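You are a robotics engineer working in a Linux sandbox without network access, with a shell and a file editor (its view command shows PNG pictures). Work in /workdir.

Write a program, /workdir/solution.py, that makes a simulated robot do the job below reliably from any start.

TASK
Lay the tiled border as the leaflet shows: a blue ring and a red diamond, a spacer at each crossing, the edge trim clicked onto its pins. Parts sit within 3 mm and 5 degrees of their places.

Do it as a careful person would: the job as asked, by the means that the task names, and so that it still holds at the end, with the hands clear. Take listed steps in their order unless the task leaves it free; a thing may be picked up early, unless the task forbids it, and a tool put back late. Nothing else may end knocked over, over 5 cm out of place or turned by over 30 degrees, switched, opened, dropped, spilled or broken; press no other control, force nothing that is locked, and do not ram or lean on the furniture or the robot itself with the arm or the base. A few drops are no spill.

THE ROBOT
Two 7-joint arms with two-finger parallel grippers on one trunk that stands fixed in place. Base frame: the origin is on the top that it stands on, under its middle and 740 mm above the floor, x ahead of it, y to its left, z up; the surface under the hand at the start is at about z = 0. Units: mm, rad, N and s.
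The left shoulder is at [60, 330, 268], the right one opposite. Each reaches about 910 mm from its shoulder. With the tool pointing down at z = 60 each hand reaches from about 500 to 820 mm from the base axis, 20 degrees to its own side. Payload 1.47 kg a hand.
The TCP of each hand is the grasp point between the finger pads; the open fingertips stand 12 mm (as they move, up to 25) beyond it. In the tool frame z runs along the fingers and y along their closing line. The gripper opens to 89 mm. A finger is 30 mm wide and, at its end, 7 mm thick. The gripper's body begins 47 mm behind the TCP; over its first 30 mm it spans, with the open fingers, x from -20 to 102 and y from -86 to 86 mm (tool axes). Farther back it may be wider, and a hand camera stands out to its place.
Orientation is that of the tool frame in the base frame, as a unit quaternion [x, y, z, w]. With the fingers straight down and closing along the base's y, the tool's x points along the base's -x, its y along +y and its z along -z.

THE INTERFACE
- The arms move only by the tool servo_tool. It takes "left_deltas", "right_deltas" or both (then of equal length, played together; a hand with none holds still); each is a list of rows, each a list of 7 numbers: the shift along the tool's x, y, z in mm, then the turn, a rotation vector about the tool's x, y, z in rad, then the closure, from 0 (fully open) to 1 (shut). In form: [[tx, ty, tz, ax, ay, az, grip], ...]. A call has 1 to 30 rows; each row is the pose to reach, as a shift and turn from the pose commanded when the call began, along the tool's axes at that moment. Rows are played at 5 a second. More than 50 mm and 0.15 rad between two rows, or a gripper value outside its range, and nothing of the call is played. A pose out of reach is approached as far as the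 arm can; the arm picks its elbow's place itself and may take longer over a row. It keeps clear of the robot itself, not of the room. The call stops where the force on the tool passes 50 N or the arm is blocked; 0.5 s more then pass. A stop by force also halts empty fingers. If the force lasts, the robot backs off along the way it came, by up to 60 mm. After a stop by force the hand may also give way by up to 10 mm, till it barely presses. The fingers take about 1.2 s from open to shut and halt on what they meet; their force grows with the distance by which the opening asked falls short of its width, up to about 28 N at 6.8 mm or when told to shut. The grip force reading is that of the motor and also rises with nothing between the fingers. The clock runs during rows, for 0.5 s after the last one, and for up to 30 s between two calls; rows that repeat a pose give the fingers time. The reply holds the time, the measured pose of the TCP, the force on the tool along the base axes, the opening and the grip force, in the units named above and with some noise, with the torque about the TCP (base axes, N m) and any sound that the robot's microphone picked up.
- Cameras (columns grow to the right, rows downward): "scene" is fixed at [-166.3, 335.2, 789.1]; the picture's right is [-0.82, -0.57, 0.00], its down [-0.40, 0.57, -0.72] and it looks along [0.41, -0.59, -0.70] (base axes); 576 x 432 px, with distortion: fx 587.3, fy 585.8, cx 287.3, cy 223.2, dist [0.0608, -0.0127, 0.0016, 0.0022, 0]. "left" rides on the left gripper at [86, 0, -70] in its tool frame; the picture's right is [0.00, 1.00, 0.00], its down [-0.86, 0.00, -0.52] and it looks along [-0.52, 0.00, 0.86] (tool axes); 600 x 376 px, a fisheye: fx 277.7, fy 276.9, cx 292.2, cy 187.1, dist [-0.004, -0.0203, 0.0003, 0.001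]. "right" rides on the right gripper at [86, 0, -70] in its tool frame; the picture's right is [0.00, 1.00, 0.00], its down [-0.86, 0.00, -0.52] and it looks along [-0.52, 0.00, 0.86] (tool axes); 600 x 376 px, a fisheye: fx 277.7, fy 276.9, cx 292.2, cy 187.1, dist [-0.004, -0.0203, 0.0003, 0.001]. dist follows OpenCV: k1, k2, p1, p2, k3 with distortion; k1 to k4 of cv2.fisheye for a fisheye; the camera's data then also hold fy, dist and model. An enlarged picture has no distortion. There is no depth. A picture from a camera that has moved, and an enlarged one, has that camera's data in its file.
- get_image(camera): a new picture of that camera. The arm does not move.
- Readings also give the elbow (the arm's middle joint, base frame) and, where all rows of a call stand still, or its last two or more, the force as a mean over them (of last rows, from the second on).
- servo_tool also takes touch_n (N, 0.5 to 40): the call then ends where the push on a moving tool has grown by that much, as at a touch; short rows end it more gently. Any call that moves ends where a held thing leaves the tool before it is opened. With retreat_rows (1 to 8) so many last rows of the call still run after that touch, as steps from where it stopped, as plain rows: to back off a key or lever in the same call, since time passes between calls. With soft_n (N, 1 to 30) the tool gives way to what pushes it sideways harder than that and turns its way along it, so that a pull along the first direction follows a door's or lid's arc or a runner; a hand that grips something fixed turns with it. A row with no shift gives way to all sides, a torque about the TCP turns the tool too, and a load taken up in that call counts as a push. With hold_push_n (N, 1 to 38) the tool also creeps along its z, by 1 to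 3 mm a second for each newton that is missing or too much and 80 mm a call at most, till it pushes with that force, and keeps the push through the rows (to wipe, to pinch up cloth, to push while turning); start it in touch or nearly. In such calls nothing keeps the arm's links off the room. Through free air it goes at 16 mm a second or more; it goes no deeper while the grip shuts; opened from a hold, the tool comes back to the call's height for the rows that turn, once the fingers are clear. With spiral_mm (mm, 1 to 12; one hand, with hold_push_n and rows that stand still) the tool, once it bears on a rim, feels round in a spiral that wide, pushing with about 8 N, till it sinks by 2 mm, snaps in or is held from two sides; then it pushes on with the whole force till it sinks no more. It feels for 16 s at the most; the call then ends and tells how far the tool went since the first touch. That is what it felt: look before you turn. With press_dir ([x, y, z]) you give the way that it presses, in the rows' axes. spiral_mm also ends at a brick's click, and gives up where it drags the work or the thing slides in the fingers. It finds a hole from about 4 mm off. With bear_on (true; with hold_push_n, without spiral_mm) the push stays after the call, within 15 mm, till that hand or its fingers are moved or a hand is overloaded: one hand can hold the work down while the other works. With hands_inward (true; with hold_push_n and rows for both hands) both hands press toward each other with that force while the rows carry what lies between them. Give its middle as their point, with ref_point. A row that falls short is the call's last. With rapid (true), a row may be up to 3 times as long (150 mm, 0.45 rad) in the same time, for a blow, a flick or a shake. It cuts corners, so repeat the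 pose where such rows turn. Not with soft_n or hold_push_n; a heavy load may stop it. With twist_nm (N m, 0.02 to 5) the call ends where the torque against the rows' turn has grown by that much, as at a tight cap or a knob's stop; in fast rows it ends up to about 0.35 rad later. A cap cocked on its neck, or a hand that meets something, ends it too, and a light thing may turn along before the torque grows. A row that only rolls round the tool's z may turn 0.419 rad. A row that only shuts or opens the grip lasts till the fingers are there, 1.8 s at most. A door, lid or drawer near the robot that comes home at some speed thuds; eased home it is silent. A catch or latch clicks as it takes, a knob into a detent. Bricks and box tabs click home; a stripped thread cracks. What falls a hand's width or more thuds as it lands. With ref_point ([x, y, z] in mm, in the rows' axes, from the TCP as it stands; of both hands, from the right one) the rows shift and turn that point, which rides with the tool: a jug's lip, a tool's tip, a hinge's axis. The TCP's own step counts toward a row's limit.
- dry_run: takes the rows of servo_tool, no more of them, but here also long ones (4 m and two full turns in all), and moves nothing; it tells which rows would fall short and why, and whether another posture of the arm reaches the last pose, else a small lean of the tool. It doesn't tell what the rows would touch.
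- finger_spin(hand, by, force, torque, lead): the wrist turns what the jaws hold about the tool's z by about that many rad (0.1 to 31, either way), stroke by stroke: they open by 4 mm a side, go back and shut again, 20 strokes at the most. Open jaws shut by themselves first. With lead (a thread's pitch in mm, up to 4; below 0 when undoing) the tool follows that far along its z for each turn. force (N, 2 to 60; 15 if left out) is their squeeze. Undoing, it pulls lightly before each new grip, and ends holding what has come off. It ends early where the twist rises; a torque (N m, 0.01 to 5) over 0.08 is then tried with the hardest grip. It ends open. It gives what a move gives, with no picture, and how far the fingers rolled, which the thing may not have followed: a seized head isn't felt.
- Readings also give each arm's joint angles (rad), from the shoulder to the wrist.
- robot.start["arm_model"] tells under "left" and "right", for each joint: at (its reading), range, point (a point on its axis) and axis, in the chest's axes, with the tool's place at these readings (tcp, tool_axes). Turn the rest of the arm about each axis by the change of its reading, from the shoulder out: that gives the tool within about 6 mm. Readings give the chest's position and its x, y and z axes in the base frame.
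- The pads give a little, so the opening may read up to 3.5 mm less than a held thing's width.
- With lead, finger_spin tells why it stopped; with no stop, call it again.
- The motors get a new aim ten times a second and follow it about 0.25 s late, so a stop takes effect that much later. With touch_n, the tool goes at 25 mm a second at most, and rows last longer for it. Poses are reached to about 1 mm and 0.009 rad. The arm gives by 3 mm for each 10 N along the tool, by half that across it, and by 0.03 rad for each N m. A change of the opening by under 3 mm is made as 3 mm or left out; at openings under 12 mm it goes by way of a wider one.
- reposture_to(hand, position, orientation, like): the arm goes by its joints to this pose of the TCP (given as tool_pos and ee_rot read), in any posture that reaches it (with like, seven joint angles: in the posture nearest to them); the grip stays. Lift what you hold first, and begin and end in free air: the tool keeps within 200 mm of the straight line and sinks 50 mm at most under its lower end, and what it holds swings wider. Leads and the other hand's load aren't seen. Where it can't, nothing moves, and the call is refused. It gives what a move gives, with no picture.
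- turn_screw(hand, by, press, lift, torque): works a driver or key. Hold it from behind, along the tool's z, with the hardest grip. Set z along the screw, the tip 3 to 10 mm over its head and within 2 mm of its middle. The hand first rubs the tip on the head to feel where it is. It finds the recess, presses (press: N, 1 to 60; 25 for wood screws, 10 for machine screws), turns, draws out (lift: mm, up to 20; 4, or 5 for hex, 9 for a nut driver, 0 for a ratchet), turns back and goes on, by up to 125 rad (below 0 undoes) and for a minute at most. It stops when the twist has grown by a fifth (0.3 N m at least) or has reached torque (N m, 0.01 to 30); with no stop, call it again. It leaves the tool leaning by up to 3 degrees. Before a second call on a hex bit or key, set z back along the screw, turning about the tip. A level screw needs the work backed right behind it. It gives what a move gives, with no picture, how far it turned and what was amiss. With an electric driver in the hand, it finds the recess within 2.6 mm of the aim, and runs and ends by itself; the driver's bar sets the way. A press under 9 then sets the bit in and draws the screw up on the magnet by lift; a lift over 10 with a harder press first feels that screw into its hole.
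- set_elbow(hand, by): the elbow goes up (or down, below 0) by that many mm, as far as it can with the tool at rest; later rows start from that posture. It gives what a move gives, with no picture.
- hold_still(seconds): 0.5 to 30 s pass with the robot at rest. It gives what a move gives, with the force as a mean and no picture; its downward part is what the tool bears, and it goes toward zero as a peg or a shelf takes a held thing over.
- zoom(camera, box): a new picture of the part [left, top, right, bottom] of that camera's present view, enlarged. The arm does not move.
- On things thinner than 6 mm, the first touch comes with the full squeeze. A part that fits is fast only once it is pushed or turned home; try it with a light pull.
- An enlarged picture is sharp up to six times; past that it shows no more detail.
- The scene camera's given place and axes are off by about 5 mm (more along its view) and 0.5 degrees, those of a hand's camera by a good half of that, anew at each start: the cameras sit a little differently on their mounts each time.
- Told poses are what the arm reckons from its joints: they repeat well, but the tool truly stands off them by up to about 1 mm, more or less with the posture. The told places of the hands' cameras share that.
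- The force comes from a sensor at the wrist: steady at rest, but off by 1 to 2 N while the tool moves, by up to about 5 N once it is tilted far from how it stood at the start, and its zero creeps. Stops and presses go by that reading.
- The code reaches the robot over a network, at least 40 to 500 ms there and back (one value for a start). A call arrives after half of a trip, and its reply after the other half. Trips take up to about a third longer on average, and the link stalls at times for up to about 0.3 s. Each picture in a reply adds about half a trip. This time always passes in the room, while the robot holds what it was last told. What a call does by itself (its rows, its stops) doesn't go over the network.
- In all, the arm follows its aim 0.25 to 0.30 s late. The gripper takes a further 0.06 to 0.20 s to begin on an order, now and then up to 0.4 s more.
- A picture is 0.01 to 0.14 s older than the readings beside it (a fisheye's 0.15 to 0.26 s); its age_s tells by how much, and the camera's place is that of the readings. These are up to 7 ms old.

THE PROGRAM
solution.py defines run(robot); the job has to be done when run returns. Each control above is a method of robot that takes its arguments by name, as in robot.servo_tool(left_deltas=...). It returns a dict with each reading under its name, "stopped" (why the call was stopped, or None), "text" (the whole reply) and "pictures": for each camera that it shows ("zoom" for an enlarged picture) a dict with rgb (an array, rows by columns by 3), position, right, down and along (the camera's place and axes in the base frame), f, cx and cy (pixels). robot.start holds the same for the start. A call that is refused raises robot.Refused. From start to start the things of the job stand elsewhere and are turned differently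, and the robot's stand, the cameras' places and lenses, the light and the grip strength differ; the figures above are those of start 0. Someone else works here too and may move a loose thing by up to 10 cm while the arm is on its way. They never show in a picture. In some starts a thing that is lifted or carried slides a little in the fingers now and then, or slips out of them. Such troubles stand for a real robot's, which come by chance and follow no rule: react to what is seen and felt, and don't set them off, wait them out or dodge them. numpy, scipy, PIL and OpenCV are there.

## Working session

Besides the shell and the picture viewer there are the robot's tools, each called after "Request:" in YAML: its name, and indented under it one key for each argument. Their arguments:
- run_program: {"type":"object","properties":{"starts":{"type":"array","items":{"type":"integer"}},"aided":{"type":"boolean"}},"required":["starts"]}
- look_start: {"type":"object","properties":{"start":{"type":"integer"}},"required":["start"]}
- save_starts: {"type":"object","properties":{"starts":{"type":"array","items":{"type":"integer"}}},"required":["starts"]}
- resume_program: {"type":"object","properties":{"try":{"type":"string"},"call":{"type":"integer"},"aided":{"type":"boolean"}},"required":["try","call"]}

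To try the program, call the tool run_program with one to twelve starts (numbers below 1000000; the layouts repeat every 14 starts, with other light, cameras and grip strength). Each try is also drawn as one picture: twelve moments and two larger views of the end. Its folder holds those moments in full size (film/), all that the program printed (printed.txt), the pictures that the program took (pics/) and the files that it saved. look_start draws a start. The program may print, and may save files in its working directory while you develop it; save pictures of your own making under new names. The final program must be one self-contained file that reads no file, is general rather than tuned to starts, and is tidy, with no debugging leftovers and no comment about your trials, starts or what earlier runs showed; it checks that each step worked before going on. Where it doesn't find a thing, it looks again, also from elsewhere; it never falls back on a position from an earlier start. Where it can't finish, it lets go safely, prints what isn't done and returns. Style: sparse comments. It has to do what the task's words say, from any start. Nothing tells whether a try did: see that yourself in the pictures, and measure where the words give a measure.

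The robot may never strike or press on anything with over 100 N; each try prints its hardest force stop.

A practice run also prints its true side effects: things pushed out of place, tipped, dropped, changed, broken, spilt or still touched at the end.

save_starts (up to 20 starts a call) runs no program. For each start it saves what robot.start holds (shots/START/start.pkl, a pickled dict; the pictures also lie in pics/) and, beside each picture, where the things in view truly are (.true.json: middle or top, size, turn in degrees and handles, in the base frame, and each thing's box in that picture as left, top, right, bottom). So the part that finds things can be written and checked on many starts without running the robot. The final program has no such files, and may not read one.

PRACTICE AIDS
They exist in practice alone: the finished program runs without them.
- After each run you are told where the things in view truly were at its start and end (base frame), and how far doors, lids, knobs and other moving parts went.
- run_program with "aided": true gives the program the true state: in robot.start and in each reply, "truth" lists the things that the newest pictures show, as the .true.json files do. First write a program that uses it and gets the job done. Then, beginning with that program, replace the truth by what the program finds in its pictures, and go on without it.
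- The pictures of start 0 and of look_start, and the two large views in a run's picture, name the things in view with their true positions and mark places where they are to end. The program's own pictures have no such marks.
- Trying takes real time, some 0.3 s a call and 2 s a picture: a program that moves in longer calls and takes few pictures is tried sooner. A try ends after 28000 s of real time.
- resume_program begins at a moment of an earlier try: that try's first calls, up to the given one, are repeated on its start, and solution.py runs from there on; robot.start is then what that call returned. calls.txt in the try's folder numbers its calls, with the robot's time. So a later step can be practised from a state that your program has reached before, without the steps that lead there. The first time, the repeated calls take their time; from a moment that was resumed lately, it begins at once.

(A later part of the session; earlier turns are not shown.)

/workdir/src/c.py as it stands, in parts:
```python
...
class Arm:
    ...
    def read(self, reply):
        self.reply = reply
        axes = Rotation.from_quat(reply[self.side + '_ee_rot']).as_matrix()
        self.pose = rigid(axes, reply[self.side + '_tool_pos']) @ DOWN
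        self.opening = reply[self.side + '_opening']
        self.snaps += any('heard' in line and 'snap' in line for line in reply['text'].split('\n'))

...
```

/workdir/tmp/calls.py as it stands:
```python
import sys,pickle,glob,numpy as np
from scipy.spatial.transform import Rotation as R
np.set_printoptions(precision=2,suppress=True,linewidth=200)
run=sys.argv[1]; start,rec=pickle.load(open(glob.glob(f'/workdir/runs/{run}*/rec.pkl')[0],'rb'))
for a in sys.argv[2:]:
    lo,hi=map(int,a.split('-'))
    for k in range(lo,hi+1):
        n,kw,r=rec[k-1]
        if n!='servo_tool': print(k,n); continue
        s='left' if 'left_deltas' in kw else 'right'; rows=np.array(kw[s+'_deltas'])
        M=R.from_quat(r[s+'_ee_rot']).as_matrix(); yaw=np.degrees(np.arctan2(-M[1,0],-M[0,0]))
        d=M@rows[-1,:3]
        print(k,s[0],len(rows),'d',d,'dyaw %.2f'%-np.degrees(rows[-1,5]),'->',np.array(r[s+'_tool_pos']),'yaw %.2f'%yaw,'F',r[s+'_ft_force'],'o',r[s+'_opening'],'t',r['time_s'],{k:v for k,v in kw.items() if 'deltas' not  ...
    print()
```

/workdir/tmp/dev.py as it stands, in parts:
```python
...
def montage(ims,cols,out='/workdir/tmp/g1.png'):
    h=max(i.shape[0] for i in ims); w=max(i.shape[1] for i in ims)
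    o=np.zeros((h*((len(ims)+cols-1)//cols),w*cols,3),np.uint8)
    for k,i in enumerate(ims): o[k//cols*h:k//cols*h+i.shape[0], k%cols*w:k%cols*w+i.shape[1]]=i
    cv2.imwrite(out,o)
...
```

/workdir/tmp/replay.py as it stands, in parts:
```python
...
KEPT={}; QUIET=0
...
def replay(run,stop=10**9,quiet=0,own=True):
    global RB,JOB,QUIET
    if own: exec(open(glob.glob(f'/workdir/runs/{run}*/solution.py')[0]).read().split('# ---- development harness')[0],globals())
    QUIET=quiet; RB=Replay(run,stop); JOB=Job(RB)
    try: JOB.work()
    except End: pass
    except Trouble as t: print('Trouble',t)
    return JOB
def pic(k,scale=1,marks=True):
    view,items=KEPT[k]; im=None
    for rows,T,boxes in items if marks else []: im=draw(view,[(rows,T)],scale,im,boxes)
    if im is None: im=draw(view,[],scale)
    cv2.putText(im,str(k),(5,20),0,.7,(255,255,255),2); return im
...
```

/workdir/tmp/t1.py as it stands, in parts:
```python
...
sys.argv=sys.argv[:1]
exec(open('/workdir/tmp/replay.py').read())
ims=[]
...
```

```bash
cd /workdir; for r in 33 34 35 40 41; do echo == $r; grep -E "TROUBLE|END|Error|REFUSED|HEARD|lost|stock| cut |touch|press| trim \[|inspect trim" runs/017_start$r/log.txt | cut -c1-230; done
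```

```text
== 33
 31 stock r(277,-24) b(379,-24) r(396,50) b(226,-495) r(282,-408) r(379,-420) b(289,94) b(175,-416) s(112,23) s(138,-49) s(193,-95) t(180,-256)
116   cut right [282.60 -408.80 67.60 y166.67 l0.1] aim [281.66 -408.11 68.14 y166.42 l0.0] [-0.2, -0.1, 0.3] stopped in row 3 (right hand): the held thing left the tool; the commanded pose is now the measured one
116 TROUBLE the right arm was stopped on its way 
125   lost red 71 [282.21 -409.88 15.96 y-13.94 l1.2] 1.0
134   cut right [379.00 -421.00 68.20 y-92.43 l0.2] aim [277.39 -308.84 65.14 y-179.93 l0.0] [-0.4, -0.3, 0.3] stopped in row 1 (right hand): the held thing left the tool; the commanded pose is now the measured one
134 TROUBLE the right arm was stopped on its way 
143   lost red 72 [400.92 -415.41 15.54 y94.61 l0.6] 1.0
174   cut right [267.00 -308.70 64.90 y-179.89 l0.5] aim [267.64 -308.89 64.59 y179.93 l3.4] [-0.5, -0.1, -0.5] right hand out of reach, approached as far as the arm can: row 1 (row 1: the arm would meet the robot's body; short by
175   cut right [267.00 -308.70 64.90 y-179.89 l0.5] aim [267.64 -308.89 64.59 y179.93 l3.4] [-0.5, -0.2, -0.5] right hand out of reach, approached as far as the arm can: row 1 (row 1: the arm would meet the robot's body; short by
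176   cut right [267.00 -308.70 64.90 y-179.89 l0.5] aim [267.64 -308.89 64.59 y179.93 l3.4] [-0.4, -0.1, -0.6] right hand out of reach, approached as far as the arm can: row 1 (row 1: the arm would meet the robot's body; short by
176 TROUBLE the right arm was stopped on its way 
189   lost red 72 [361.35 -412.83 16.21 y0.12 l0.6] 1.0
247 TROUBLE something lay on the spot 
256   lost blue 16 [239.67 -411.10 15.97 y167.34 l1.7] 1.0
378 plan left trim [180.07 -256.30 16.00 y-5.25 l0.0] pick [186.30 -188.59 35.64 y84.75 l0.0] -> trim [245.20 -228.98 34.40 y0.07 l0.0]
380   spot trim [180.32 -257.17 16.00 y-4.94 l0.0] 0.62 moved 0.9
400   trim [-1.21 0.55 3.83 y-0.29 l0.7] 0.93
405   touch 4.8
406   press 18 [245.20 -230.10 56.40 y89.84 l0.9] [-1.6, 3.1, 17.9] 
407   press 28 [245.40 -230.60 56.10 y89.84 l2.2] [-1.8, 2.9, 28.4] 
408   press 38 [245.20 -230.60 56.00 y89.84 l2.1] [-0.5, 0.4, 38.3] 
409   press None [245.20 -230.60 56.00 y89.84 l2.1] [-1.3, 2.5, 42.0] 
410   HEARD heard: snap
410   cut left [241.20 -219.50 55.90 y89.84 l4.0] aim [245.20 -230.60 86.00 y89.84 l2.1] [-0.5, 0.2, -0.1] heard: snap
411 TROUBLE the trim does not click 
416   touch 0.1
417   press 18 [246.00 -229.20 52.20 y90.32 l0.2] [-0.5, 1.7, 17.0] 
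418   press 28 [246.00 -229.20 52.20 y90.32 l0.1] [-1.8, 3.0, 28.7] 
419   press 38 [245.90 -229.20 52.20 y90.32 l0.2] [-1.0, 1.3, 37.5] 
420   press None [245.90 -229.20 52.10 y90.32 l0.1] [-2.2, 5.1, 43.4] 
421   cut left [242.00 -220.30 52.60 y90.16 l1.8] aim [245.90 -229.20 82.10 y90.32 l0.1] [0.3, -1.3, 2.0] 
429   inspect trim [-0.64 -0.01 -0.17 y0.16 l0.4] 0.94
432 END sim [626.1] real 876 cpu 20 {'servo_tool': (294, 701), 'get_image': (9, 13), 'zoom': (71, 89), 'set_elbow': (12, 17), 'dry_run': (46, 32)}
== 34
 31 stock b(307,-15) r(286,-100) b(385,-145) r(424,-20) b(405,-630) r(304,-532) r(410,-523) b(101,-456) s(155,-123) s(187,-80) s(220,-145) t(161,-282)
290 plan right trim [161.21 -282.40 16.00 y-8.59 l0.0] pick [162.91 -271.14 32.21 y-98.59 l26.9] -> None [150.00 -146.67 16.00 y-8.59 l0.0]
293   spot trim [160.24 -281.68 16.00 y-8.66 l0.0] 1.00 moved 1.2
303 plan right trim [150.00 -146.67 16.00 y-8.59 l0.0] pick [150.00 -146.67 35.64 y-98.59 l0.0] -> trim [246.26 -328.70 34.40 y-0.25 l0.0]
305   spot trim [149.54 -147.40 16.00 y-8.64 l0.0] 1.00 moved 0.9
319   trim [-1.09 0.77 7.47 y0.03 l0.1] 0.89
319 TROUBLE the trim does not sit on its pins 
326   lost trim 29 [245.16 -328.66 31.53 y179.93 l2.8] 1.0
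331   inspect trim [-1.30 0.61 4.03 y0.19 l2.1] 1.00
331 TROUBLE a trim part has left its place 
337   lost trim 35 [245.23 -328.84 31.57 y179.96 l2.7] 1.0
342   inspect trim [-1.24 0.61 4.09 y0.23 l2.2] 1.00
342 TROUBLE a trim part has left its place 
348   lost trim 26 [245.31 -328.67 31.60 y179.91 l2.8] 0.99
353   inspect trim [-1.22 0.63 3.99 y0.24 l2.1] 1.00
353 TROUBLE a trim part has left its place 
359   lost trim 29 [245.50 -328.85 32.52 y-0.12 l3.4] 0.98
360 plan right trim [245.50 -328.85 32.52 y-0.12 l3.4] pick [244.26 -396.32 53.89 y-90.12 l3.4] -> None [180.00 -412.38 16.00 y-0.12 l0.0]
363   spot trim [245.60 -329.39 32.28 y-0.04 l3.2] 1.00 moved 0.5
378 plan right trim [180.00 -412.38 16.00 y-0.12 l0.0] pick [179.86 -480.38 35.64 y-90.12 l0.0] -> trim [246.26 -328.70 34.40 y-0.25 l0.0]
382   spot trim [180.20 -411.92 16.00 y0.10 l0.0] 0.95 moved 0.5
395   trim [-0.64 0.27 0.66 y-0.03 l0.1] 0.99
400   touch 1.5
401   HEARD heard: snap
401   press 18 [246.90 -329.90 52.40 y-90.16 l0.2] [-2.4, 0.7, 18.4] heard: snap
402   cut right [243.80 -329.40 76.80 y-90.16 l0.3] aim [246.81 -330.00 83.90 y-90.22 l0.1] [-0.4, -0.4, -0.5] 
408   inspect trim [-0.70 0.43 -0.02 y0.04 l0.4] 1.00
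410 END sim [735.4] real 992 cpu 32 {'servo_tool': (283, 788), 'get_image': (12, 19), 'zoom': (81, 112), 'set_elbow': (6, 11), 'dry_run': (28, 27)}
== 35
 31 stock r(265,-466) b(333,16) r(333,-100) b(171,-450) b(363,-570) r(450,-503) b(450,-77) r(461,26) s(192,-57) s(228,21) s(270,-103) t(210,-249)
299 plan right trim [210.42 -248.81 16.00 y4.51 l0.0] pick [206.49 -198.96 35.64 y-85.49 l0.0] -> trim [296.49 -280.42 34.40 y0.26 l0.0]
301   spot trim [210.41 -247.82 16.00 y4.72 l0.0] 0.98 moved 1.0
314   trim [0.46 0.47 3.07 y0.70 l1.0] 0.74
319   touch 6.2
319 TROUBLE the trim does not lie on its pins 
327   lost trim 23 [298.29 -279.51 33.67 y-179.19 l2.3] 1.0
328 plan right trim [298.29 -279.51 33.67 y-179.19 l2.3] pick [298.49 -303.72 54.28 y-89.19 l2.3] -> None [240.00 -235.24 16.00 y0.81 l0.0]
331   spot trim [297.90 -280.21 33.20 y-179.11 l2.3] 0.98 moved 0.8
332 plan right trim [297.90 -280.21 33.20 y-179.11 l2.3] pick [298.55 -329.39 54.80 y-89.11 l2.3] -> None [240.00 -264.76 16.00 y0.89 l0.0]
334   spot trim [298.21 -280.21 32.61 y-179.04 l2.0] 0.99 moved 0.3
393 plan right trim [240.00 -264.76 16.00 y0.89 l0.0] pick [239.61 -239.76 35.64 y-89.11 l0.0] -> trim [296.49 -280.42 34.40 y0.26 l0.0]
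396   spot trim [241.57 -265.36 16.00 y1.19 l0.0] 0.99 moved 1.7
409   trim [-1.16 -0.40 0.89 y0.15 l0.2] 0.96
414   touch 1.2
415   HEARD heard: snap
415   press 18 [298.10 -279.30 52.40 y-89.51 l0.2] [-2.5, -0.9, 17.6] heard: snap
416   cut right [294.30 -280.20 75.20 y-89.51 l0.4] aim [298.66 -279.97 83.70 y-89.88 l0.3] [1.0, 0.1, -0.6] 
422   inspect trim [-1.41 -0.27 0.42 y-0.05 l0.3] 0.97
424 END sim [722.0] real 948 cpu 22 {'servo_tool': (303, 765), 'get_image': (12, 16), 'zoom': (78, 112), 'set_elbow': (5, 7), 'dry_run': (26, 25)}
== 40
 31 stock b(272,-12) r(410,-35) r(316,-92) r(398,-497) b(389,-141) b(192,-634) b(173,-527) r(295,-524) s(89,-229) s(210,-170) s(254,-75) t(157,-314)
 97 TROUBLE the right arm was stopped on its way 
 99   cut right [338.10 -303.80 69.00 y90.65 l0.8] aim [333.00 -304.30 67.76 y89.84 l0.1] [0.1, -0.4, -0.8] 
110   lost blue 16 [180.34 -116.71 15.91 y90.00 l0.7] 1.0
326 plan right trim [156.79 -314.46 16.00 y8.29 l0.0] pick [147.95 -253.71 32.21 y-81.71 l26.9] -> None [150.00 -146.67 16.00 y8.29 l0.0]
328   spot trim [154.77 -314.22 16.00 y7.98 l0.0] 0.93 moved 2.0
338 plan right trim [150.00 -146.67 16.00 y8.29 l0.0] pick [150.00 -146.67 35.64 y-81.71 l0.0] -> trim [246.21 -329.69 34.40 y0.11 l0.0]
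340   spot trim [150.08 -146.61 16.00 y8.51 l0.0] 1.00 moved 0.1
354   trim [-0.51 -0.62 1.89 y0.05 l0.6] 0.88
359   touch 4.6
360   cut right [245.80 -330.10 53.50 y-90.00 l0.1] aim [245.41 -329.28 57.60 y-90.09 l0.2] [-1.9, -0.9, 17.4] 
360   press 18 [245.80 -330.10 53.50 y-90.00 l0.1] [-1.9, -0.9, 17.4] 
361   HEARD heard: snap
361   press 28 [245.50 -329.90 52.40 y-90.00 l0.2] [-3.2, 1.6, 30.7] heard: snap
362   cut right [241.40 -328.80 72.40 y-89.84 l0.3] aim [245.80 -330.10 83.50 y-90.00 l0.1] [0.1, -0.1, -1.0] 
368   inspect trim [-0.71 0.05 -0.27 y-0.01 l0.6] 0.93
371 END sim [544.7] real 785 cpu 18 {'servo_tool': (273, 652), 'get_image': (10, 12), 'zoom': (65, 81), 'set_elbow': (4, 5), 'dry_run': (19, 14)}
== 41
 31 stock b(328,23) r(344,-81) b(425,-94) b(198,-476) b(265,-582) r(439,-478) r(473,18) r(348,-508) s(157,-12) s(210,-119) s(207,-40) t(181,-264)
 53 TROUBLE the grip missed 
 61   lost red 39 [370.67 8.75 15.75 y-165.24 l1.0] 1.0
272 plan right trim [180.63 -263.62 16.00 y-1.29 l0.0] pick [182.17 -195.64 35.64 y-91.29 l0.0] -> trim [297.76 -279.52 34.40 y-0.08 l0.0]
274   spot trim [179.36 -263.39 16.00 y-1.39 l0.0] 0.98 moved 1.3
287   trim [-1.23 0.47 1.56 y0.02 l0.4] 0.73
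292   touch 5.1
292 TROUBLE the trim does not lie on its pins 
300   lost trim 38 [296.39 -279.70 27.44 y179.96 l4.8] 0.98
300 TROUBLE a part is out of reach 
319 stock 
327   lost trim 14 [296.94 -279.82 29.58 y-179.94 l0.4] 0.89
332   inspect trim [-0.97 -0.08 1.14 y0.12 l0.1] 0.95
337   touch 1.9
338   press 18 [298.70 -280.00 53.80 y89.84 l0.3] [-2.4, -0.2, 17.9] 
339   HEARD heard: snap
339   press 28 [298.00 -280.00 52.70 y89.92 l0.6] [-1.5, -1.3, 27.2] heard: snap
340   cut right [292.60 -281.40 71.60 y89.84 l0.2] aim [297.23 -279.89 84.00 y90.15 l0.2] [0.1, -0.6, 0.6] 
346   inspect trim [-0.76 0.17 -0.09 y0.08 l0.4] 0.89
348 END sim [545.9] real 767 cpu 27 {'servo_tool': (237, 599), 'get_image': (17, 25), 'zoom': (66, 88), 'set_elbow': (6, 9), 'dry_run': (22, 17)}
```

```bash
cd /workdir && for r in 37 38 39; do echo == $r; grep -E "TROUBLE|END|Error|REFUSED|HEARD|lost|stock| cut |touch|press| trim \[|inspect trim" runs/017_start$r/log.txt | cut -c1-330 | head -34; done
```

```text
== 37
 30 stock r(296,-51) b(408,-37) r(274,-454) b(362,-516) r(395,-394) b(278,32) r(373,102) b(189,-448) s(153,53) s(176,-38) s(243,-36) t(155,-280)
 50 TROUBLE a tile does not go down 
 64   lost red 60 [450.34 -474.30 14.77 y90.35 l0.7] 1.0
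140   cut right [399.00 -61.10 67.00 y-33.35 l0.8] aim [331.41 -257.87 65.14 y-90.43 l0.0] [0.0, 0.7, 0.3] stopped in row 5 (right hand): the held thing left the tool; the commanded pose is now the measured one
140 TROUBLE the right arm was stopped on its way 
150   lost red 27 [396.21 13.36 15.70 y-103.98 l0.1] 1.0
160   cut right [386.60 -152.00 68.00 y-56.05 l0.4] aim [331.41 -257.87 65.14 y-90.43 l0.0] [-0.4, 0.0, 0.3] stopped in row 6 (right hand): the held thing left the tool; the commanded pose is now the measured one
160 TROUBLE the right arm was stopped on its way 
170   lost red 44 [397.76 -114.81 23.10 y-157.72 l15.0] 0.96
434 TROUBLE a part is out of reach 
455 stock b(210,-472) s(154,54) s(175,-39) s(244,-36) t(156,-281)
465 TROUBLE a part is out of reach 
484 stock b(210,-472) s(153,54) s(176,-39) s(244,-36) t(156,-280)
495 TROUBLE a part is out of reach 
514 stock b(210,-472) s(154,53) s(175,-38) s(244,-36) t(156,-280)
525 TROUBLE a part is out of reach 
544 stock b(210,-472) s(155,54) s(175,-39) s(244,-36) t(156,-281)
547 END sim [748.7] real 1025 cpu 38 {'servo_tool': (326, 791), 'get_image': (40, 42), 'zoom': (60, 70), 'dry_run': (104, 60), 'set_elbow': (17, 18)}
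== 38
 30 stock r(307,-12) r(299,-458) b(375,-53) r(413,46) r(396,-473) b(201,-519) b(186,-444) b(294,92) s(104,-122) s(137,-17) s(224,14) t(157,-268)
148   cut left [279.00 -313.10 140.70 y0.11 l0.2] aim [348.76 210.34 313.00 y81.03 l0.0] [-0.2, 0.0, -0.2] left hand out of reach, approached as far as the arm can: row 2 (row 2: the arm would meet the other arm; short by 19.0 mm and 0.0 rad)
148 TROUBLE the left arm was stopped on its way 
149   cut left [278.80 -313.00 140.40 y0.11 l0.3] aim [335.10 230.92 321.50 y85.51 l0.0] [-0.1, -0.1, -0.1] left hand out of reach, approached as far as the arm can: row 1 (row 1: the arm would meet the other arm; short by 19.0 mm and 0.0 rad)
149 TROUBLE the left arm was stopped on its way 
150   cut left [278.90 -313.00 140.40 y0.11 l0.3] aim [335.09 230.92 321.50 y85.51 l0.0] [-0.2, -0.1, -0.3] left hand out of reach, approached as far as the arm can: row 1 (row 1: the arm would meet the other arm; short by 20.0 mm and 0.0 rad)
150 TROUBLE the left arm was stopped on its way 
151   cut left [278.90 -313.00 140.40 y0.11 l0.3] aim [335.09 230.92 321.50 y85.51 l0.0] [-0.2, -0.1, -0.3] left hand out of reach, approached as far as the arm can: row 1 (row 1: the arm would meet the other arm; short by 20.0 mm and 0.0 rad)
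151 TROUBLE the left arm was stopped on its way 
152   cut left [278.90 -313.00 140.40 y0.11 l0.3] aim [335.09 230.92 321.50 y85.51 l0.0] [-0.1, -0.2, -0.3] left hand out of reach, approached as far as the arm can: row 1 (row 1: the arm would meet the other arm; short by 20.0 mm and 0.0 rad)
152 TROUBLE the left arm was stopped on its way 
153   cut left [278.90 -313.00 140.40 y0.11 l0.3] aim [335.09 230.92 321.50 y85.51 l0.0] [-0.1, -0.1, -0.2] left hand out of reach, approached as far as the arm can: row 1 (row 1: the arm would meet the other arm; short by 20.0 mm and 0.0 rad)
153 TROUBLE the left arm was stopped on its way 
154   cut left [278.90 -313.00 140.40 y0.11 l0.3] aim [335.09 230.92 321.50 y85.51 l0.0] [-0.3, -0.1, -0.2] left hand out of reach, approached as far as the arm can: row 1 (row 1: the arm would meet the other arm; short by 20.0 mm and 0.0 rad)
154 TROUBLE the left arm was stopped on its way 
155   cut left [278.90 -313.00 140.40 y0.11 l0.3] aim [335.09 230.92 321.50 y85.51 l0.0] [-0.1, 0.0, -0.1] left hand out of reach, approached as far as the arm can: row 1 (row 1: the arm would meet the other arm; short by 20.0 mm and 0.0 rad)
155 TROUBLE the left arm was stopped on its way 
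156   cut left [278.90 -313.00 140.40 y0.11 l0.3] aim [335.09 230.92 321.50 y85.51 l0.0] [-0.1, -0.1, -0.2] left hand out of reach, approached as far as the arm can: row 1 (row 1: the arm would meet the other arm; short by 20.0 mm and 0.0 rad)
156 TROUBLE the left arm was stopped on its way 
157   cut left [278.90 -313.00 140.40 y0.11 l0.3] aim [335.09 230.92 321.50 y85.51 l0.0] [0.0, -0.1, -0.2] left hand out of reach, approached as far as the arm can: row 1 (row 1: the arm would meet the other arm; short by 20.0 mm and 0.0 rad)
157 TROUBLE the left arm was stopped on its way 
158   cut left [278.90 -313.00 140.40 y0.11 l0.3] aim [335.09 230.92 321.50 y85.51 l0.0] [-0.1, -0.1, -0.2] left hand out of reach, approached as far as the arm can: row 1 (row 1: the arm would meet the other arm; short by 20.0 mm and 0.0 rad)
158 TROUBLE the left arm was stopped on its way 
159   cut left [278.90 -313.00 140.40 y0.11 l0.3] aim [335.09 230.92 321.50 y85.51 l0.0] [-0.1, 0.0, -0.3] left hand out of reach, approached as far as the arm can: row 1 (row 1: the arm would meet the other arm; short by 20.0 mm and 0.0 rad)
159 TROUBLE the left arm was stopped on its way 
160   cut left [278.90 -313.00 140.40 y0.11 l0.3] aim [335.09 230.92 321.50 y85.51 l0.0] [0.0, -0.1, -0.2] left hand out of reach, approached as far as the arm can: row 1 (row 1: the arm would meet the other arm; short by 20.0 mm and 0.0 rad)
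160 TROUBLE the left arm was stopped on its way 
161   cut left [278.90 -313.00 140.40 y0.11 l0.3] aim [335.09 230.92 321.50 y85.51 l0.0] [-0.2, -0.2, -0.2] left hand out of reach, approached as far as the arm can: row 1 (row 1: the arm would meet the other arm; short by 20.0 mm and 0.0 rad)
161 TROUBLE the left arm was stopped on its way 
162   cut left [278.90 -313.00 140.40 y0.11 l0.3] aim [335.09 230.92 321.50 y85.51 l0.0] [-0.1, -0.1, -0.1] left hand out of reach, approached as far as the arm can: row 1 (row 1: the arm would meet the other arm; short by 20.0 mm and 0.0 rad)
162 TROUBLE the left arm was stopped on its way 
163   cut left [278.90 -313.00 140.40 y0.11 l0.3] aim [335.09 230.92 321.50 y85.51 l0.0] [-0.2, -0.1, -0.2] left hand out of reach, approached as far as the arm can: row 1 (row 1: the arm would meet the other arm; short by 20.0 mm and 0.0 rad)
163 TROUBLE the left arm was stopped on its way 
164   cut left [278.90 -313.00 140.40 y0.11 l0.3] aim [335.09 230.92 321.50 y85.51 l0.0] [0.0, 0.1, -0.2] left hand out of reach, approached as far as the arm can: row 1 (row 1: the arm would meet the other arm; short by 20.0 mm and 0.0 rad)
== 39
 31 stock r(273,-10) b(397,-33) r(270,-457) r(407,64) r(400,-467) b(190,-426) b(276,84) b(325,-542) s(101,-37) s(153,-70) s(166,-1) t(170,-234)
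 78   cut right [320.60 -369.40 68.60 y175.64 l0.3] aim [333.95 -287.18 68.14 y-114.19 l0.0] [-0.1, 0.0, 0.2] stopped in row 12 (right hand): the held thing left the tool; the commanded pose is now the measured one
 78 TROUBLE the right arm was stopped on its way 
 87   lost red 66 [312.04 -400.93 15.86 y63.89 l0.6] 1.0
109 TROUBLE a tile does not go down 
123   lost red 72 [417.94 -381.39 15.29 y-129.13 l0.2] 1.0
205 TROUBLE the right arm was stopped on its way 
207   cut right [280.90 -146.20 69.50 y-0.92 l0.9] aim [278.70 -150.00 68.94 y-0.34 l0.1] [0.4, -0.2, -1.0] 
218   lost blue 38 [270.11 -56.64 15.91 y-90.72 l0.8] 1.0
225   cut right [270.20 -56.30 68.50 y-0.57 l0.2] aim [270.52 -56.72 68.14 y-0.77 l0.0] [0.5, -0.3, -0.2] stopped in row 3 (right hand): the held thing left the tool; the commanded pose is now the measured one
225 TROUBLE the right arm was stopped on its way 
234   lost blue 38 [271.38 -55.96 16.20 y-88.65 l0.8] 1.0
242   cut right [279.30 -150.30 66.30 y-179.66 l0.1] aim [279.30 -150.75 65.14 y179.80 l0.0] [0.4, 0.1, 0.2] stopped in row 5 (right hand): the held thing left the tool; the commanded pose is now the measured one
242 TROUBLE the right arm was stopped on its way 
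251   lost blue 40 [280.43 -150.84 31.69 y-89.19 l10.6] 1.0
372   cut right [269.10 -171.80 76.40 y149.26 l0.3] aim [300.68 -279.02 72.90 y134.80 l0.0] [0.1, -0.3, 0.3] stopped in row 7 (right hand): the held thing left the tool; the commanded pose is now the measured one
372 TROUBLE the right arm was stopped on its way 
381   lost spacer 0 False 0.6
401 stock s(153,-70) s(166,-1) s(200,-6) t(171,-235)
455 TROUBLE a part is not where it was 
461   lost spacer 32 [195.97 8.82 4.00 y142.90 l106.6] 0.98
461 TROUBLE a part is out of reach 
480 stock s(200,-6) t(170,-235)
483 TROUBLE a part is not where it was 
489   lost spacer 32 [196.83 8.55 4.90 y143.55 l107.0] 1.0
489 TROUBLE a part is out of reach 
508 stock s(200,-6) t(170,-235)
512 TROUBLE a part is not where it was 
518   lost spacer 32 [196.03 8.64 5.03 y144.04 l106.8] 0.98
518 TROUBLE a part is out of reach 
538 stock s(200,-6) t(170,-235)
542 TROUBLE a part is not where it was 
548   lost spacer 32 [197.06 8.32 5.19 y144.26 l107.5] 0.99
548 TROUBLE a part is out of reach 
```

```bash
cd /workdir && sed -n '/^ 3[0-9] plan/,/^ 52/p' runs/017_start37/log.txt | grep -v study | head -22 | cut -c1-200; python3 tmp/calls.py 017_start37 38-50; echo; grep -E "^(9[0-9]|10[0-9]| 9[0-9]) " runs/017_start39/log.txt | grep -v study | cut -c1-200;  python3 tmp/calls.py 017_start39 97-109
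```

```text
 31 plan right red [296.40 -50.84 16.00 y179.23 l0.0] pick [296.40 -50.84 33.14 y179.23 l0.0] -> (0, 0) [331.01 -311.12 28.00 y89.57 l0.0]
 33   spot red [297.53 -52.69 16.00 y178.60 l0.0] 0.81 moved 2.2
 36   grip 50.0 27.6
 39   held [25.90 -79.05 45.66 y89.37 l1.2] 0.89 slid [0.76 -0.25 -2.79 y-0.75 l1.4]
 41   down 12.1 of 17.7
 43   held [26.30 -78.52 47.61 y89.82 l1.5] 0.85 slid [0.01 0.40 -0.20 y-0.12 l0.1]
 45   down 15.0 of 19.6
 47   held [25.61 -79.25 49.88 y89.85 l0.1] 0.85 slid [0.34 -0.04 0.08 y-0.23 l0.1]
 49   down 16.9 of 21.9
 50 TROUBLE a tile does not go down 
 64   lost red 60 [450.34 -474.30 14.77 y90.35 l0.7] 1.0
 70 plan right blue [408.47 -37.37 16.00 y-5.16 l0.0] pick [408.47 -37.37 33.14 y-5.16 l0.0] -> (0, 3) [332.20 -151.32 28.00 y179.57 l0.0]
 73   spot blue [408.60 -41.17 16.00 y-6.03 l0.0] 0.95 moved 3.8
 76   grip 50.0 27.5
 80   held [26.50 78.87 47.36 y179.57 l0.7] 0.82 slid [-0.15 0.62 -0.15 y-0.83 l0.7]
 82   down 20.2 of 19.4
 83   held [26.77 79.13 28.00 y179.56 l0.5] 0.91 slid [0.31 0.17 0.02 y-0.11 l0.4]
 89   tile (0, 3) off [ 0.18 -0.1 ] -0.2 0.93
 89     slits (0, 3) 3.15
 90 plan right red [274.26 -454.10 16.00 y6.09 l0.0] pick [274.26 -454.10 33.14 y6.09 l0.0] -> (0, 0) [331.01 -311.12 28.00 y89.57 l0.0]
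 93   spot red [274.47 -453.63 16.00 y5.97 l0.0] 0.90 moved 0.5
 96   grip 50.0 27.0
38 r 16 d [-257.8   -37.96   -3.62] dyaw -89.03 -> [ 330.6 -311.4   65.4] yaw 89.59 F [-0.2, 0.1, -0.6] o 50.0 t 68.2 {} 
39 zoom
40 r 4 d [0.06 0.06 0.  ] dyaw 0.63 -> [ 330.7 -311.4   65. ] yaw 90.32 F [0.0, 0.4, -0.8] o 50.0 t 69.7 {} 
41 r 8 d [  0.03  -0.09 -20.66] dyaw -0.00 -> [ 330.9 -311.3   53. ] yaw 90.32 F [-0.2, 0.0, 0.8] o 50.0 t 71.6 {'touch_n': 3.5} S
42 r 4 d [-0.02 -0.02 14.14] dyaw -0.00 -> [ 331.1 -310.9   67.3] yaw 90.16 F [0.0, 0.1, -0.8] o 50.0 t 73.0 {} 
43 zoom
44 r 4 d [-0.22  0.01  0.02] dyaw 0.18 -> [ 330.4 -311.5   66.7] yaw 90.49 F [0.0, -0.1, -0.9] o 50.0 t 74.5 {} 
45 r 9 d [  0.12  -0.04 -22.61] dyaw -0.00 -> [ 331.3 -311.5   52.2] yaw 90.41 F [-0.8, 0.0, 1.0] o 50.0 t 76.6 {'touch_n': 3.5} S
46 r 4 d [ 0.03  0.01 16.96] dyaw 0.00 -> [ 330.7 -311.4   69.5] yaw 90.41 F [-0.2, 0.2, -0.9] o 50.0 t 78.0 {} 
47 zoom
48 r 4 d [ 0.35  0.25 -0.  ] dyaw 0.15 -> [ 331.2 -310.4   69. ] yaw 90.82 F [-0.2, -0.1, -0.9] o 50.0 t 79.6 {} 
49 r 10 d [  0.02  -0.08 -24.88] dyaw -0.00 -> [ 331.6 -310.9   52.3] yaw 90.82 F [-0.7, -0.1, 0.9] o 50.0 t 81.8 {'touch_n': 3.5} S
50 r 4 d [-0.04  0.04 18.86] dyaw 0.00 -> [ 331.4 -310.8   71.2] yaw 90.65 F [-0.2, 0.3, -0.6] o 50.0 t 83.2 {} 


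 92   spot red [408.10 63.74 16.00 y-98.85 l0.0] 0.90 moved 1.1
 95   grip 50.2 27.7
 98   held [26.17 -29.01 45.34 y-179.76 l0.7] 0.86 slid [1.82 0.29 -3.03 y0.16 l0.7]
100   down 12.3 of 17.3
102   held [25.86 -26.95 47.28 y-179.73 l1.2] 0.78 slid [0.89 -0.36 -0.26 y0.19 l0.4]
104   down 14.5 of 19.3
106   held [25.87 -27.18 49.12 y-179.85 l1.2] 0.76 slid [-0.33 -0.29 -0.34 y0.21 l0.1]
108   down 15.4 of 21.1
109 TROUBLE a tile does not go down 
97 r 15 d [-328.94   26.02   -3.  ] dyaw -81.35 -> [ 332.  -257.7   65.1] yaw -90.16 F [0.2, 0.1, -0.5] o 50.2 t 173.3 {} 
98 zoom
99 r 4 d [-0.19  2.36 -0.  ] dyaw -0.24 -> [ 332.2 -254.7   65.3] yaw -90.65 F [0.3, 0.1, -0.7] o 50.2 t 175.2 {} 
100 r 8 d [ -0.    -0.06 -20.34] dyaw -0.00 -> [ 332.  -255.    52.8] yaw -90.65 F [0.2, -0.1, -0.7] o 50.2 t 177.1 {'touch_n': 3.5} S
101 r 4 d [-0.04  0.   14.34] dyaw -0.00 -> [ 331.9 -254.9   67.5] yaw -90.32 F [0.2, 0.0, -0.9] o 50.2 t 178.6 {} 
102 zoom
103 r 4 d [0.1  0.29 0.  ] dyaw -0.27 -> [ 331.9 -254.7   67.7] yaw -90.81 F [0.2, -0.1, -0.6] o 50.2 t 180.5 {} 
104 r 9 d [  0.09  -0.03 -22.28] dyaw -0.00 -> [ 331.9 -254.9   52.6] yaw -90.81 F [-0.1, -0.1, -0.7] o 50.2 t 182.6 {'touch_n': 3.5} S
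105 r 4 d [ 0.    0.   16.54] dyaw -0.00 -> [ 332.1 -255.3   69.6] yaw -90.65 F [0.3, -0.1, -0.7] o 50.2 t 184.1 {} 
106 zoom
107 r 4 d [0.09 0.53 0.  ] dyaw -0.15 -> [ 332.2 -255.    69.8] yaw -90.81 F [0.3, 0.1, -0.6] o 50.2 t 185.9 {} 
108 r 10 d [  0.07  -0.   -24.12] dyaw -0.00 -> [ 332.2 -254.6   53.7] yaw -90.81 F [0.4, 0.0, -0.6] o 50.2 t 188.2 {'touch_n': 3.5} S
109 r 4 d [-0.   -0.05 17.44] dyaw -0.00 -> [ 332.  -254.3   70.5] yaw -90.65 F [0.4, 0.0, -0.6] o 50.2 t 189.7 {} 
```

```bash
cd /workdir && python3 tmp/calls.py 017_start40 90-100;  python3 tmp/calls.py 017_start39 200-208; python3 tmp/calls.py 017_start33 240-250
```

```text
90 r 9 d [  0.03   0.1  -22.76] dyaw -0.00 -> [ 332.  -303.7   44.7] yaw 90.49 F [0.2, 0.1, 0.4] o 49.9 t 142.4 {'touch_n': 3.5} S
91 zoom
92 r 5 d [ 1.21 -0.16  0.3 ] dyaw -0.00 -> [ 332.6 -304.1   45.4] yaw 90.49 F [-0.5, 0.0, -0.9] o 49.9 t 144.1 {} 
93 r 5 d [0.61 0.23 0.  ] dyaw -0.00 -> [ 332.7 -304.    45. ] yaw 90.40 F [-2.4, -0.1, -0.3] o 49.9 t 145.7 {} 
94 r 5 d [ 0.51  0.13 -0.  ] dyaw -0.00 -> [ 332.7 -303.2   45. ] yaw 90.32 F [-3.2, -0.7, 0.0] o 49.9 t 147.3 {} 
95 r 5 d [ 0.51 -0.67 -0.  ] dyaw -0.00 -> [ 332.8 -304.5   44.7] yaw 90.32 F [-5.5, 0.0, 0.9] o 49.9 t 148.9 {} 
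96 r 3 d [2.1  0.36 0.3 ] dyaw -0.02 -> [ 333.  -304.4   44.7] yaw 90.16 F [-7.2, -1.2, 0.8] o 49.9 t 150.1 {} 
97 r 3 d [1.89 0.25 0.31] dyaw 0.14 -> [ 333.  -304.3   44.5] yaw 89.84 F [-10.7, -1.3, 2.1] o 49.9 t 151.2 {} 
98 r 3 d [0. 0. 0.] dyaw -0.00 -> [ 333.  -304.3   44.5] yaw 90.00 F [-11.5, -1.4, 3.4] o 49.9 t 152.4 {} 
99 r 3 d [-0.33 -0.07 23.26] dyaw -0.00 -> [ 338.1 -303.8   69. ] yaw 90.65 F [0.1, -0.4, -0.8] o 49.9 t 153.9 {} 
100 r 9 d [-154.92  188.22   -2.76] dyaw -0.65 -> [ 180.8 -116.6   64.1] yaw 90.00 F [0.1, -0.4, -1.0] o 49.9 t 156.3 {} 

200 r 5 d [0.62 0.6  0.3 ] dyaw -0.00 -> [ 278.2 -150.    46.3] yaw -0.34 F [0.2, -0.3, -0.9] o 50.2 t 345.2 {} 
201 r 5 d [ 0.32  0.4  -0.  ] dyaw -0.00 -> [ 278.7 -150.    46.2] yaw -0.34 F [1.0, -3.1, 0.1] o 50.2 t 347.0 {} 
202 r 5 d [-0.18  0.4  -0.  ] dyaw -0.00 -> [ 278.5 -150.    46.5] yaw -0.46 F [1.2, -3.5, 0.1] o 50.2 t 348.7 {} 
203 r 5 d [ 0.02  0.4  -0.  ] dyaw -0.00 -> [ 278.3 -149.9   46.1] yaw -0.34 F [0.3, -4.5, 0.8] o 50.2 t 350.4 {} 
204 r 3 d [ 1.36  1.48 -0.  ] dyaw -0.22 -> [ 278.5 -149.9   45.9] yaw -0.46 F [-3.3, -6.7, 3.5] o 50.2 t 351.7 {} 
205 r 3 d [1.16 1.49 0.21] dyaw -0.11 -> [ 278.7 -150.    45.9] yaw -0.34 F [-3.4, -10.6, 4.9] o 50.2 t 353.0 {} 
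206 r 3 d [0. 0. 0.] dyaw -0.00 -> [ 279.  -150.    45.9] yaw -0.46 F [-3.1, -11.6, 4.3] o 50.2 t 354.3 {} 
207 r 3 d [-0.28 -0.27 23.03] dyaw 0.00 -> [ 280.9 -146.2   69.5] yaw -0.92 F [0.4, -0.2, -1.0] o 50.2 t 355.7 {} 
208 r 5 d [-11.91  89.61  -5.21] dyaw 0.46 -> [269.7 -55.9  65.4] yaw -0.46 F [0.2, -0.2, -0.6] o 50.2 t 357.4 {} 

240 zoom
241 r 5 d [  0.11  -0.41 -45.93] dyaw 0.00 -> [ 182.8 -417.6   53.6] yaw 163.36 F [-0.3, -0.1, 0.3] o 58.5 t 347.4 {} 
242 r 6 d [  0.08   0.12 -24.  ] dyaw -0.00 -> [ 182.3 -418.2   30. ] yaw 163.36 F [-0.4, -0.1, 0.2] o 58.5 t 349.2 {'touch_n': 5} 
243 r 3 d [0. 0. 0.] dyaw -0.00 -> [ 182.4 -418.2   30.1] yaw 163.36 F [-0.2, -0.5, 0.5] o 50.1 t 350.8 {} 
244 r 3 d [-0.11 -0.17 35.  ] dyaw 0.00 -> [ 182.5 -417.6   65. ] yaw 163.36 F [-0.4, -0.2, -0.7] o 50.1 t 352.0 {} 
245 r 6 d [65.1   4.1  -2.84] dyaw 0.22 -> [ 248.  -414.6   61.9] yaw 163.87 F [-0.4, -0.1, -0.6] o 50.1 t 353.8 {} 
246 r 2 d [ 0.01  0.03 -4.  ] dyaw -0.00 -> [ 247.9 -414.5   57.8] yaw 163.87 F [-0.3, 0.0, 0.3] o 45.9 t 354.8 {} 
247 r 12 d [  0.05   0.15 -32.  ] dyaw -0.00 -> [ 248.  -414.7   56.7] yaw 163.82 F [-0.3, 0.0, 0.2] o 24.9 t 355.3 {'touch_n': 3.5} S
248 r 3 d [0. 0. 0.] dyaw -0.00 -> [ 247.9 -414.5   56.9] yaw 163.83 F [-0.3, 0.1, 0.1] o 0.0 t 356.5 {} 
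249 r 3 d [0. 0. 0.] dyaw -0.00 -> [ 248.  -414.6   56.9] yaw 163.83 F [-0.3, -0.1, 0.1] o 8.1 t 358.1 {} 
250 r 6 d [-0.21 -0.27 63.3 ] dyaw -0.00 -> [ 247.7 -414.7  120.2] yaw 163.83 F [-0.3, -0.4, 0.0] o 8.1 t 359.9 {} 
```

```bash
cd /workdir && python3 tmp/calls.py 017_start39 93-96 110-116;  python3 tmp/calls.py 017_start37 34-37 51-57; python3 - <<'E'
import sys
sys.argv=sys.argv[:1]
exec(open('/workdir/tmp/replay.py').read())
ims=[]
for rn,ks in (('017_start39',(98,106)),('017_start37',(39,47))):
    KEPT.clear(); job=replay(rn,ks[-1],10**9)
    ims+=[pic(k,1.1) for k in ks]
montage(ims,2)
E
```

```text
93 r 5 d [  0.89  -0.52 -46.  ] dyaw -0.00 -> [408.   63.8  56.8] yaw -8.83 F [0.4, 0.1, 0.1] o 58.5 t 164.4 {} 
94 r 6 d [ -0.05  -0.04 -24.  ] dyaw -0.00 -> [407.4  64.2  33.1] yaw -8.83 F [0.3, 0.1, 0.2] o 58.5 t 166.4 {'touch_n': 5} 
95 r 3 d [0. 0. 0.] dyaw -0.00 -> [407.3  64.2  33.4] yaw -8.83 F [0.3, 0.0, 0.5] o 50.2 t 168.3 {} 
96 r 3 d [ 0.08  0.06 35.  ] dyaw -0.00 -> [407.1  63.7  68. ] yaw -8.95 F [0.2, 0.1, -0.9] o 50.2 t 169.6 {} 

110 r 3 d [0. 0. 0.] dyaw -0.00 -> [ 332.  -254.3   70.4] yaw -90.65 F [0.4, 0.0, -0.8] o 50.2 t 191.1 {} 
111 r 2 d [-0.   -0.03 12.  ] dyaw -0.00 -> [ 331.7 -254.4   83.2] yaw -90.65 F [0.3, 0.1, -0.7] o 50.2 t 192.4 {} 
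112 r 9 d [152.39 -10.8  -17.3 ] dyaw 51.76 -> [ 418.3 -380.8   69.1] yaw -39.01 F [0.5, -0.1, -0.4] o 50.2 t 194.9 {} 
113 r 2 d [-0. -0. -2.] dyaw -0.00 -> [ 418.3 -380.8   66.6] yaw -39.16 F [0.2, 0.0, -0.7] o 50.2 t 196.1 {} 
114 r 20 d [  0.14   0.01 -58.33] dyaw 0.00 -> [ 418.1 -380.8   34.2] yaw -39.16 F [-0.6, 0.0, 1.2] o 50.2 t 199.4 {'touch_n': 3.5} S
115 r 3 d [0. 0. 0.] dyaw -0.00 -> [ 418.2 -380.8   34.2] yaw -39.16 F [0.3, 0.0, 0.3] o 58.5 t 200.9 {} 
116 r 7 d [-0.2  -0.02 85.8 ] dyaw 0.00 -> [ 417.8 -381.4  120.1] yaw -39.16 F [0.4, 0.1, 0.0] o 58.5 t 203.0 {} 

34 r 5 d [  1.1   -1.96 -46.  ] dyaw -0.63 -> [297.1 -53.2  56.6] yaw 178.51 F [-0.1, 0.1, 0.1] o 58.0 t 59.0 {} 
35 r 6 d [ -0.    -0.05 -24.  ] dyaw -0.00 -> [297.4 -52.9  32.7] yaw 178.51 F [0.1, 0.1, 0.4] o 58.0 t 60.8 {'touch_n': 5} 
36 r 3 d [0. 0. 0.] dyaw -0.00 -> [297.4 -52.8  32.8] yaw 178.51 F [0.1, 0.1, 0.1] o 50.0 t 63.1 {} 
37 r 3 d [ 0.    0.07 35.  ] dyaw -0.00 -> [297.2 -53.2  67.9] yaw 178.62 F [-0.1, 0.1, -0.8] o 50.0 t 64.3 {} 

51 r 3 d [0. 0. 0.] dyaw -0.00 -> [ 331.4 -310.7   71.2] yaw 90.65 F [-0.1, 0.2, -0.7] o 50.0 t 84.5 {} 
52 r 2 d [-0.03  0.02 12.  ] dyaw -0.00 -> [ 330.6 -310.9   83.4] yaw 90.65 F [-0.1, 0.2, -0.7] o 50.0 t 85.7 {} 
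53 r 9 d [ 119.33 -161.44  -14.12] dyaw 0.12 -> [ 449.9 -472.7   68.5] yaw 90.65 F [-0.1, 0.3, -0.9] o 50.0 t 88.1 {} 
54 r 2 d [ 0.   -0.01 -2.  ] dyaw -0.00 -> [ 450.3 -472.4   66.5] yaw 90.65 F [-0.1, 0.2, -0.7] o 50.0 t 89.1 {} 
55 r 20 d [  0.04  -0.07 -58.33] dyaw -0.00 -> [ 450.4 -473.    33.3] yaw 90.65 F [0.2, 0.6, 0.3] o 50.0 t 92.4 {'touch_n': 3.5} S
56 r 3 d [0. 0. 0.] dyaw -0.00 -> [ 450.4 -473.    33.3] yaw 90.65 F [-0.3, 0.2, 0.4] o 58.3 t 94.0 {} 
57 r 7 d [-0.3  0.1 86.7] dyaw -0.00 -> [ 450.1 -472.6  120.3] yaw 90.65 F [-0.1, 0.0, -0.1] o 58.3 t 96.0 {} 

Setback: the right arm was stopped on its way
replay ends at 106 servo_tool
replay ends at 47 servo_tool
```

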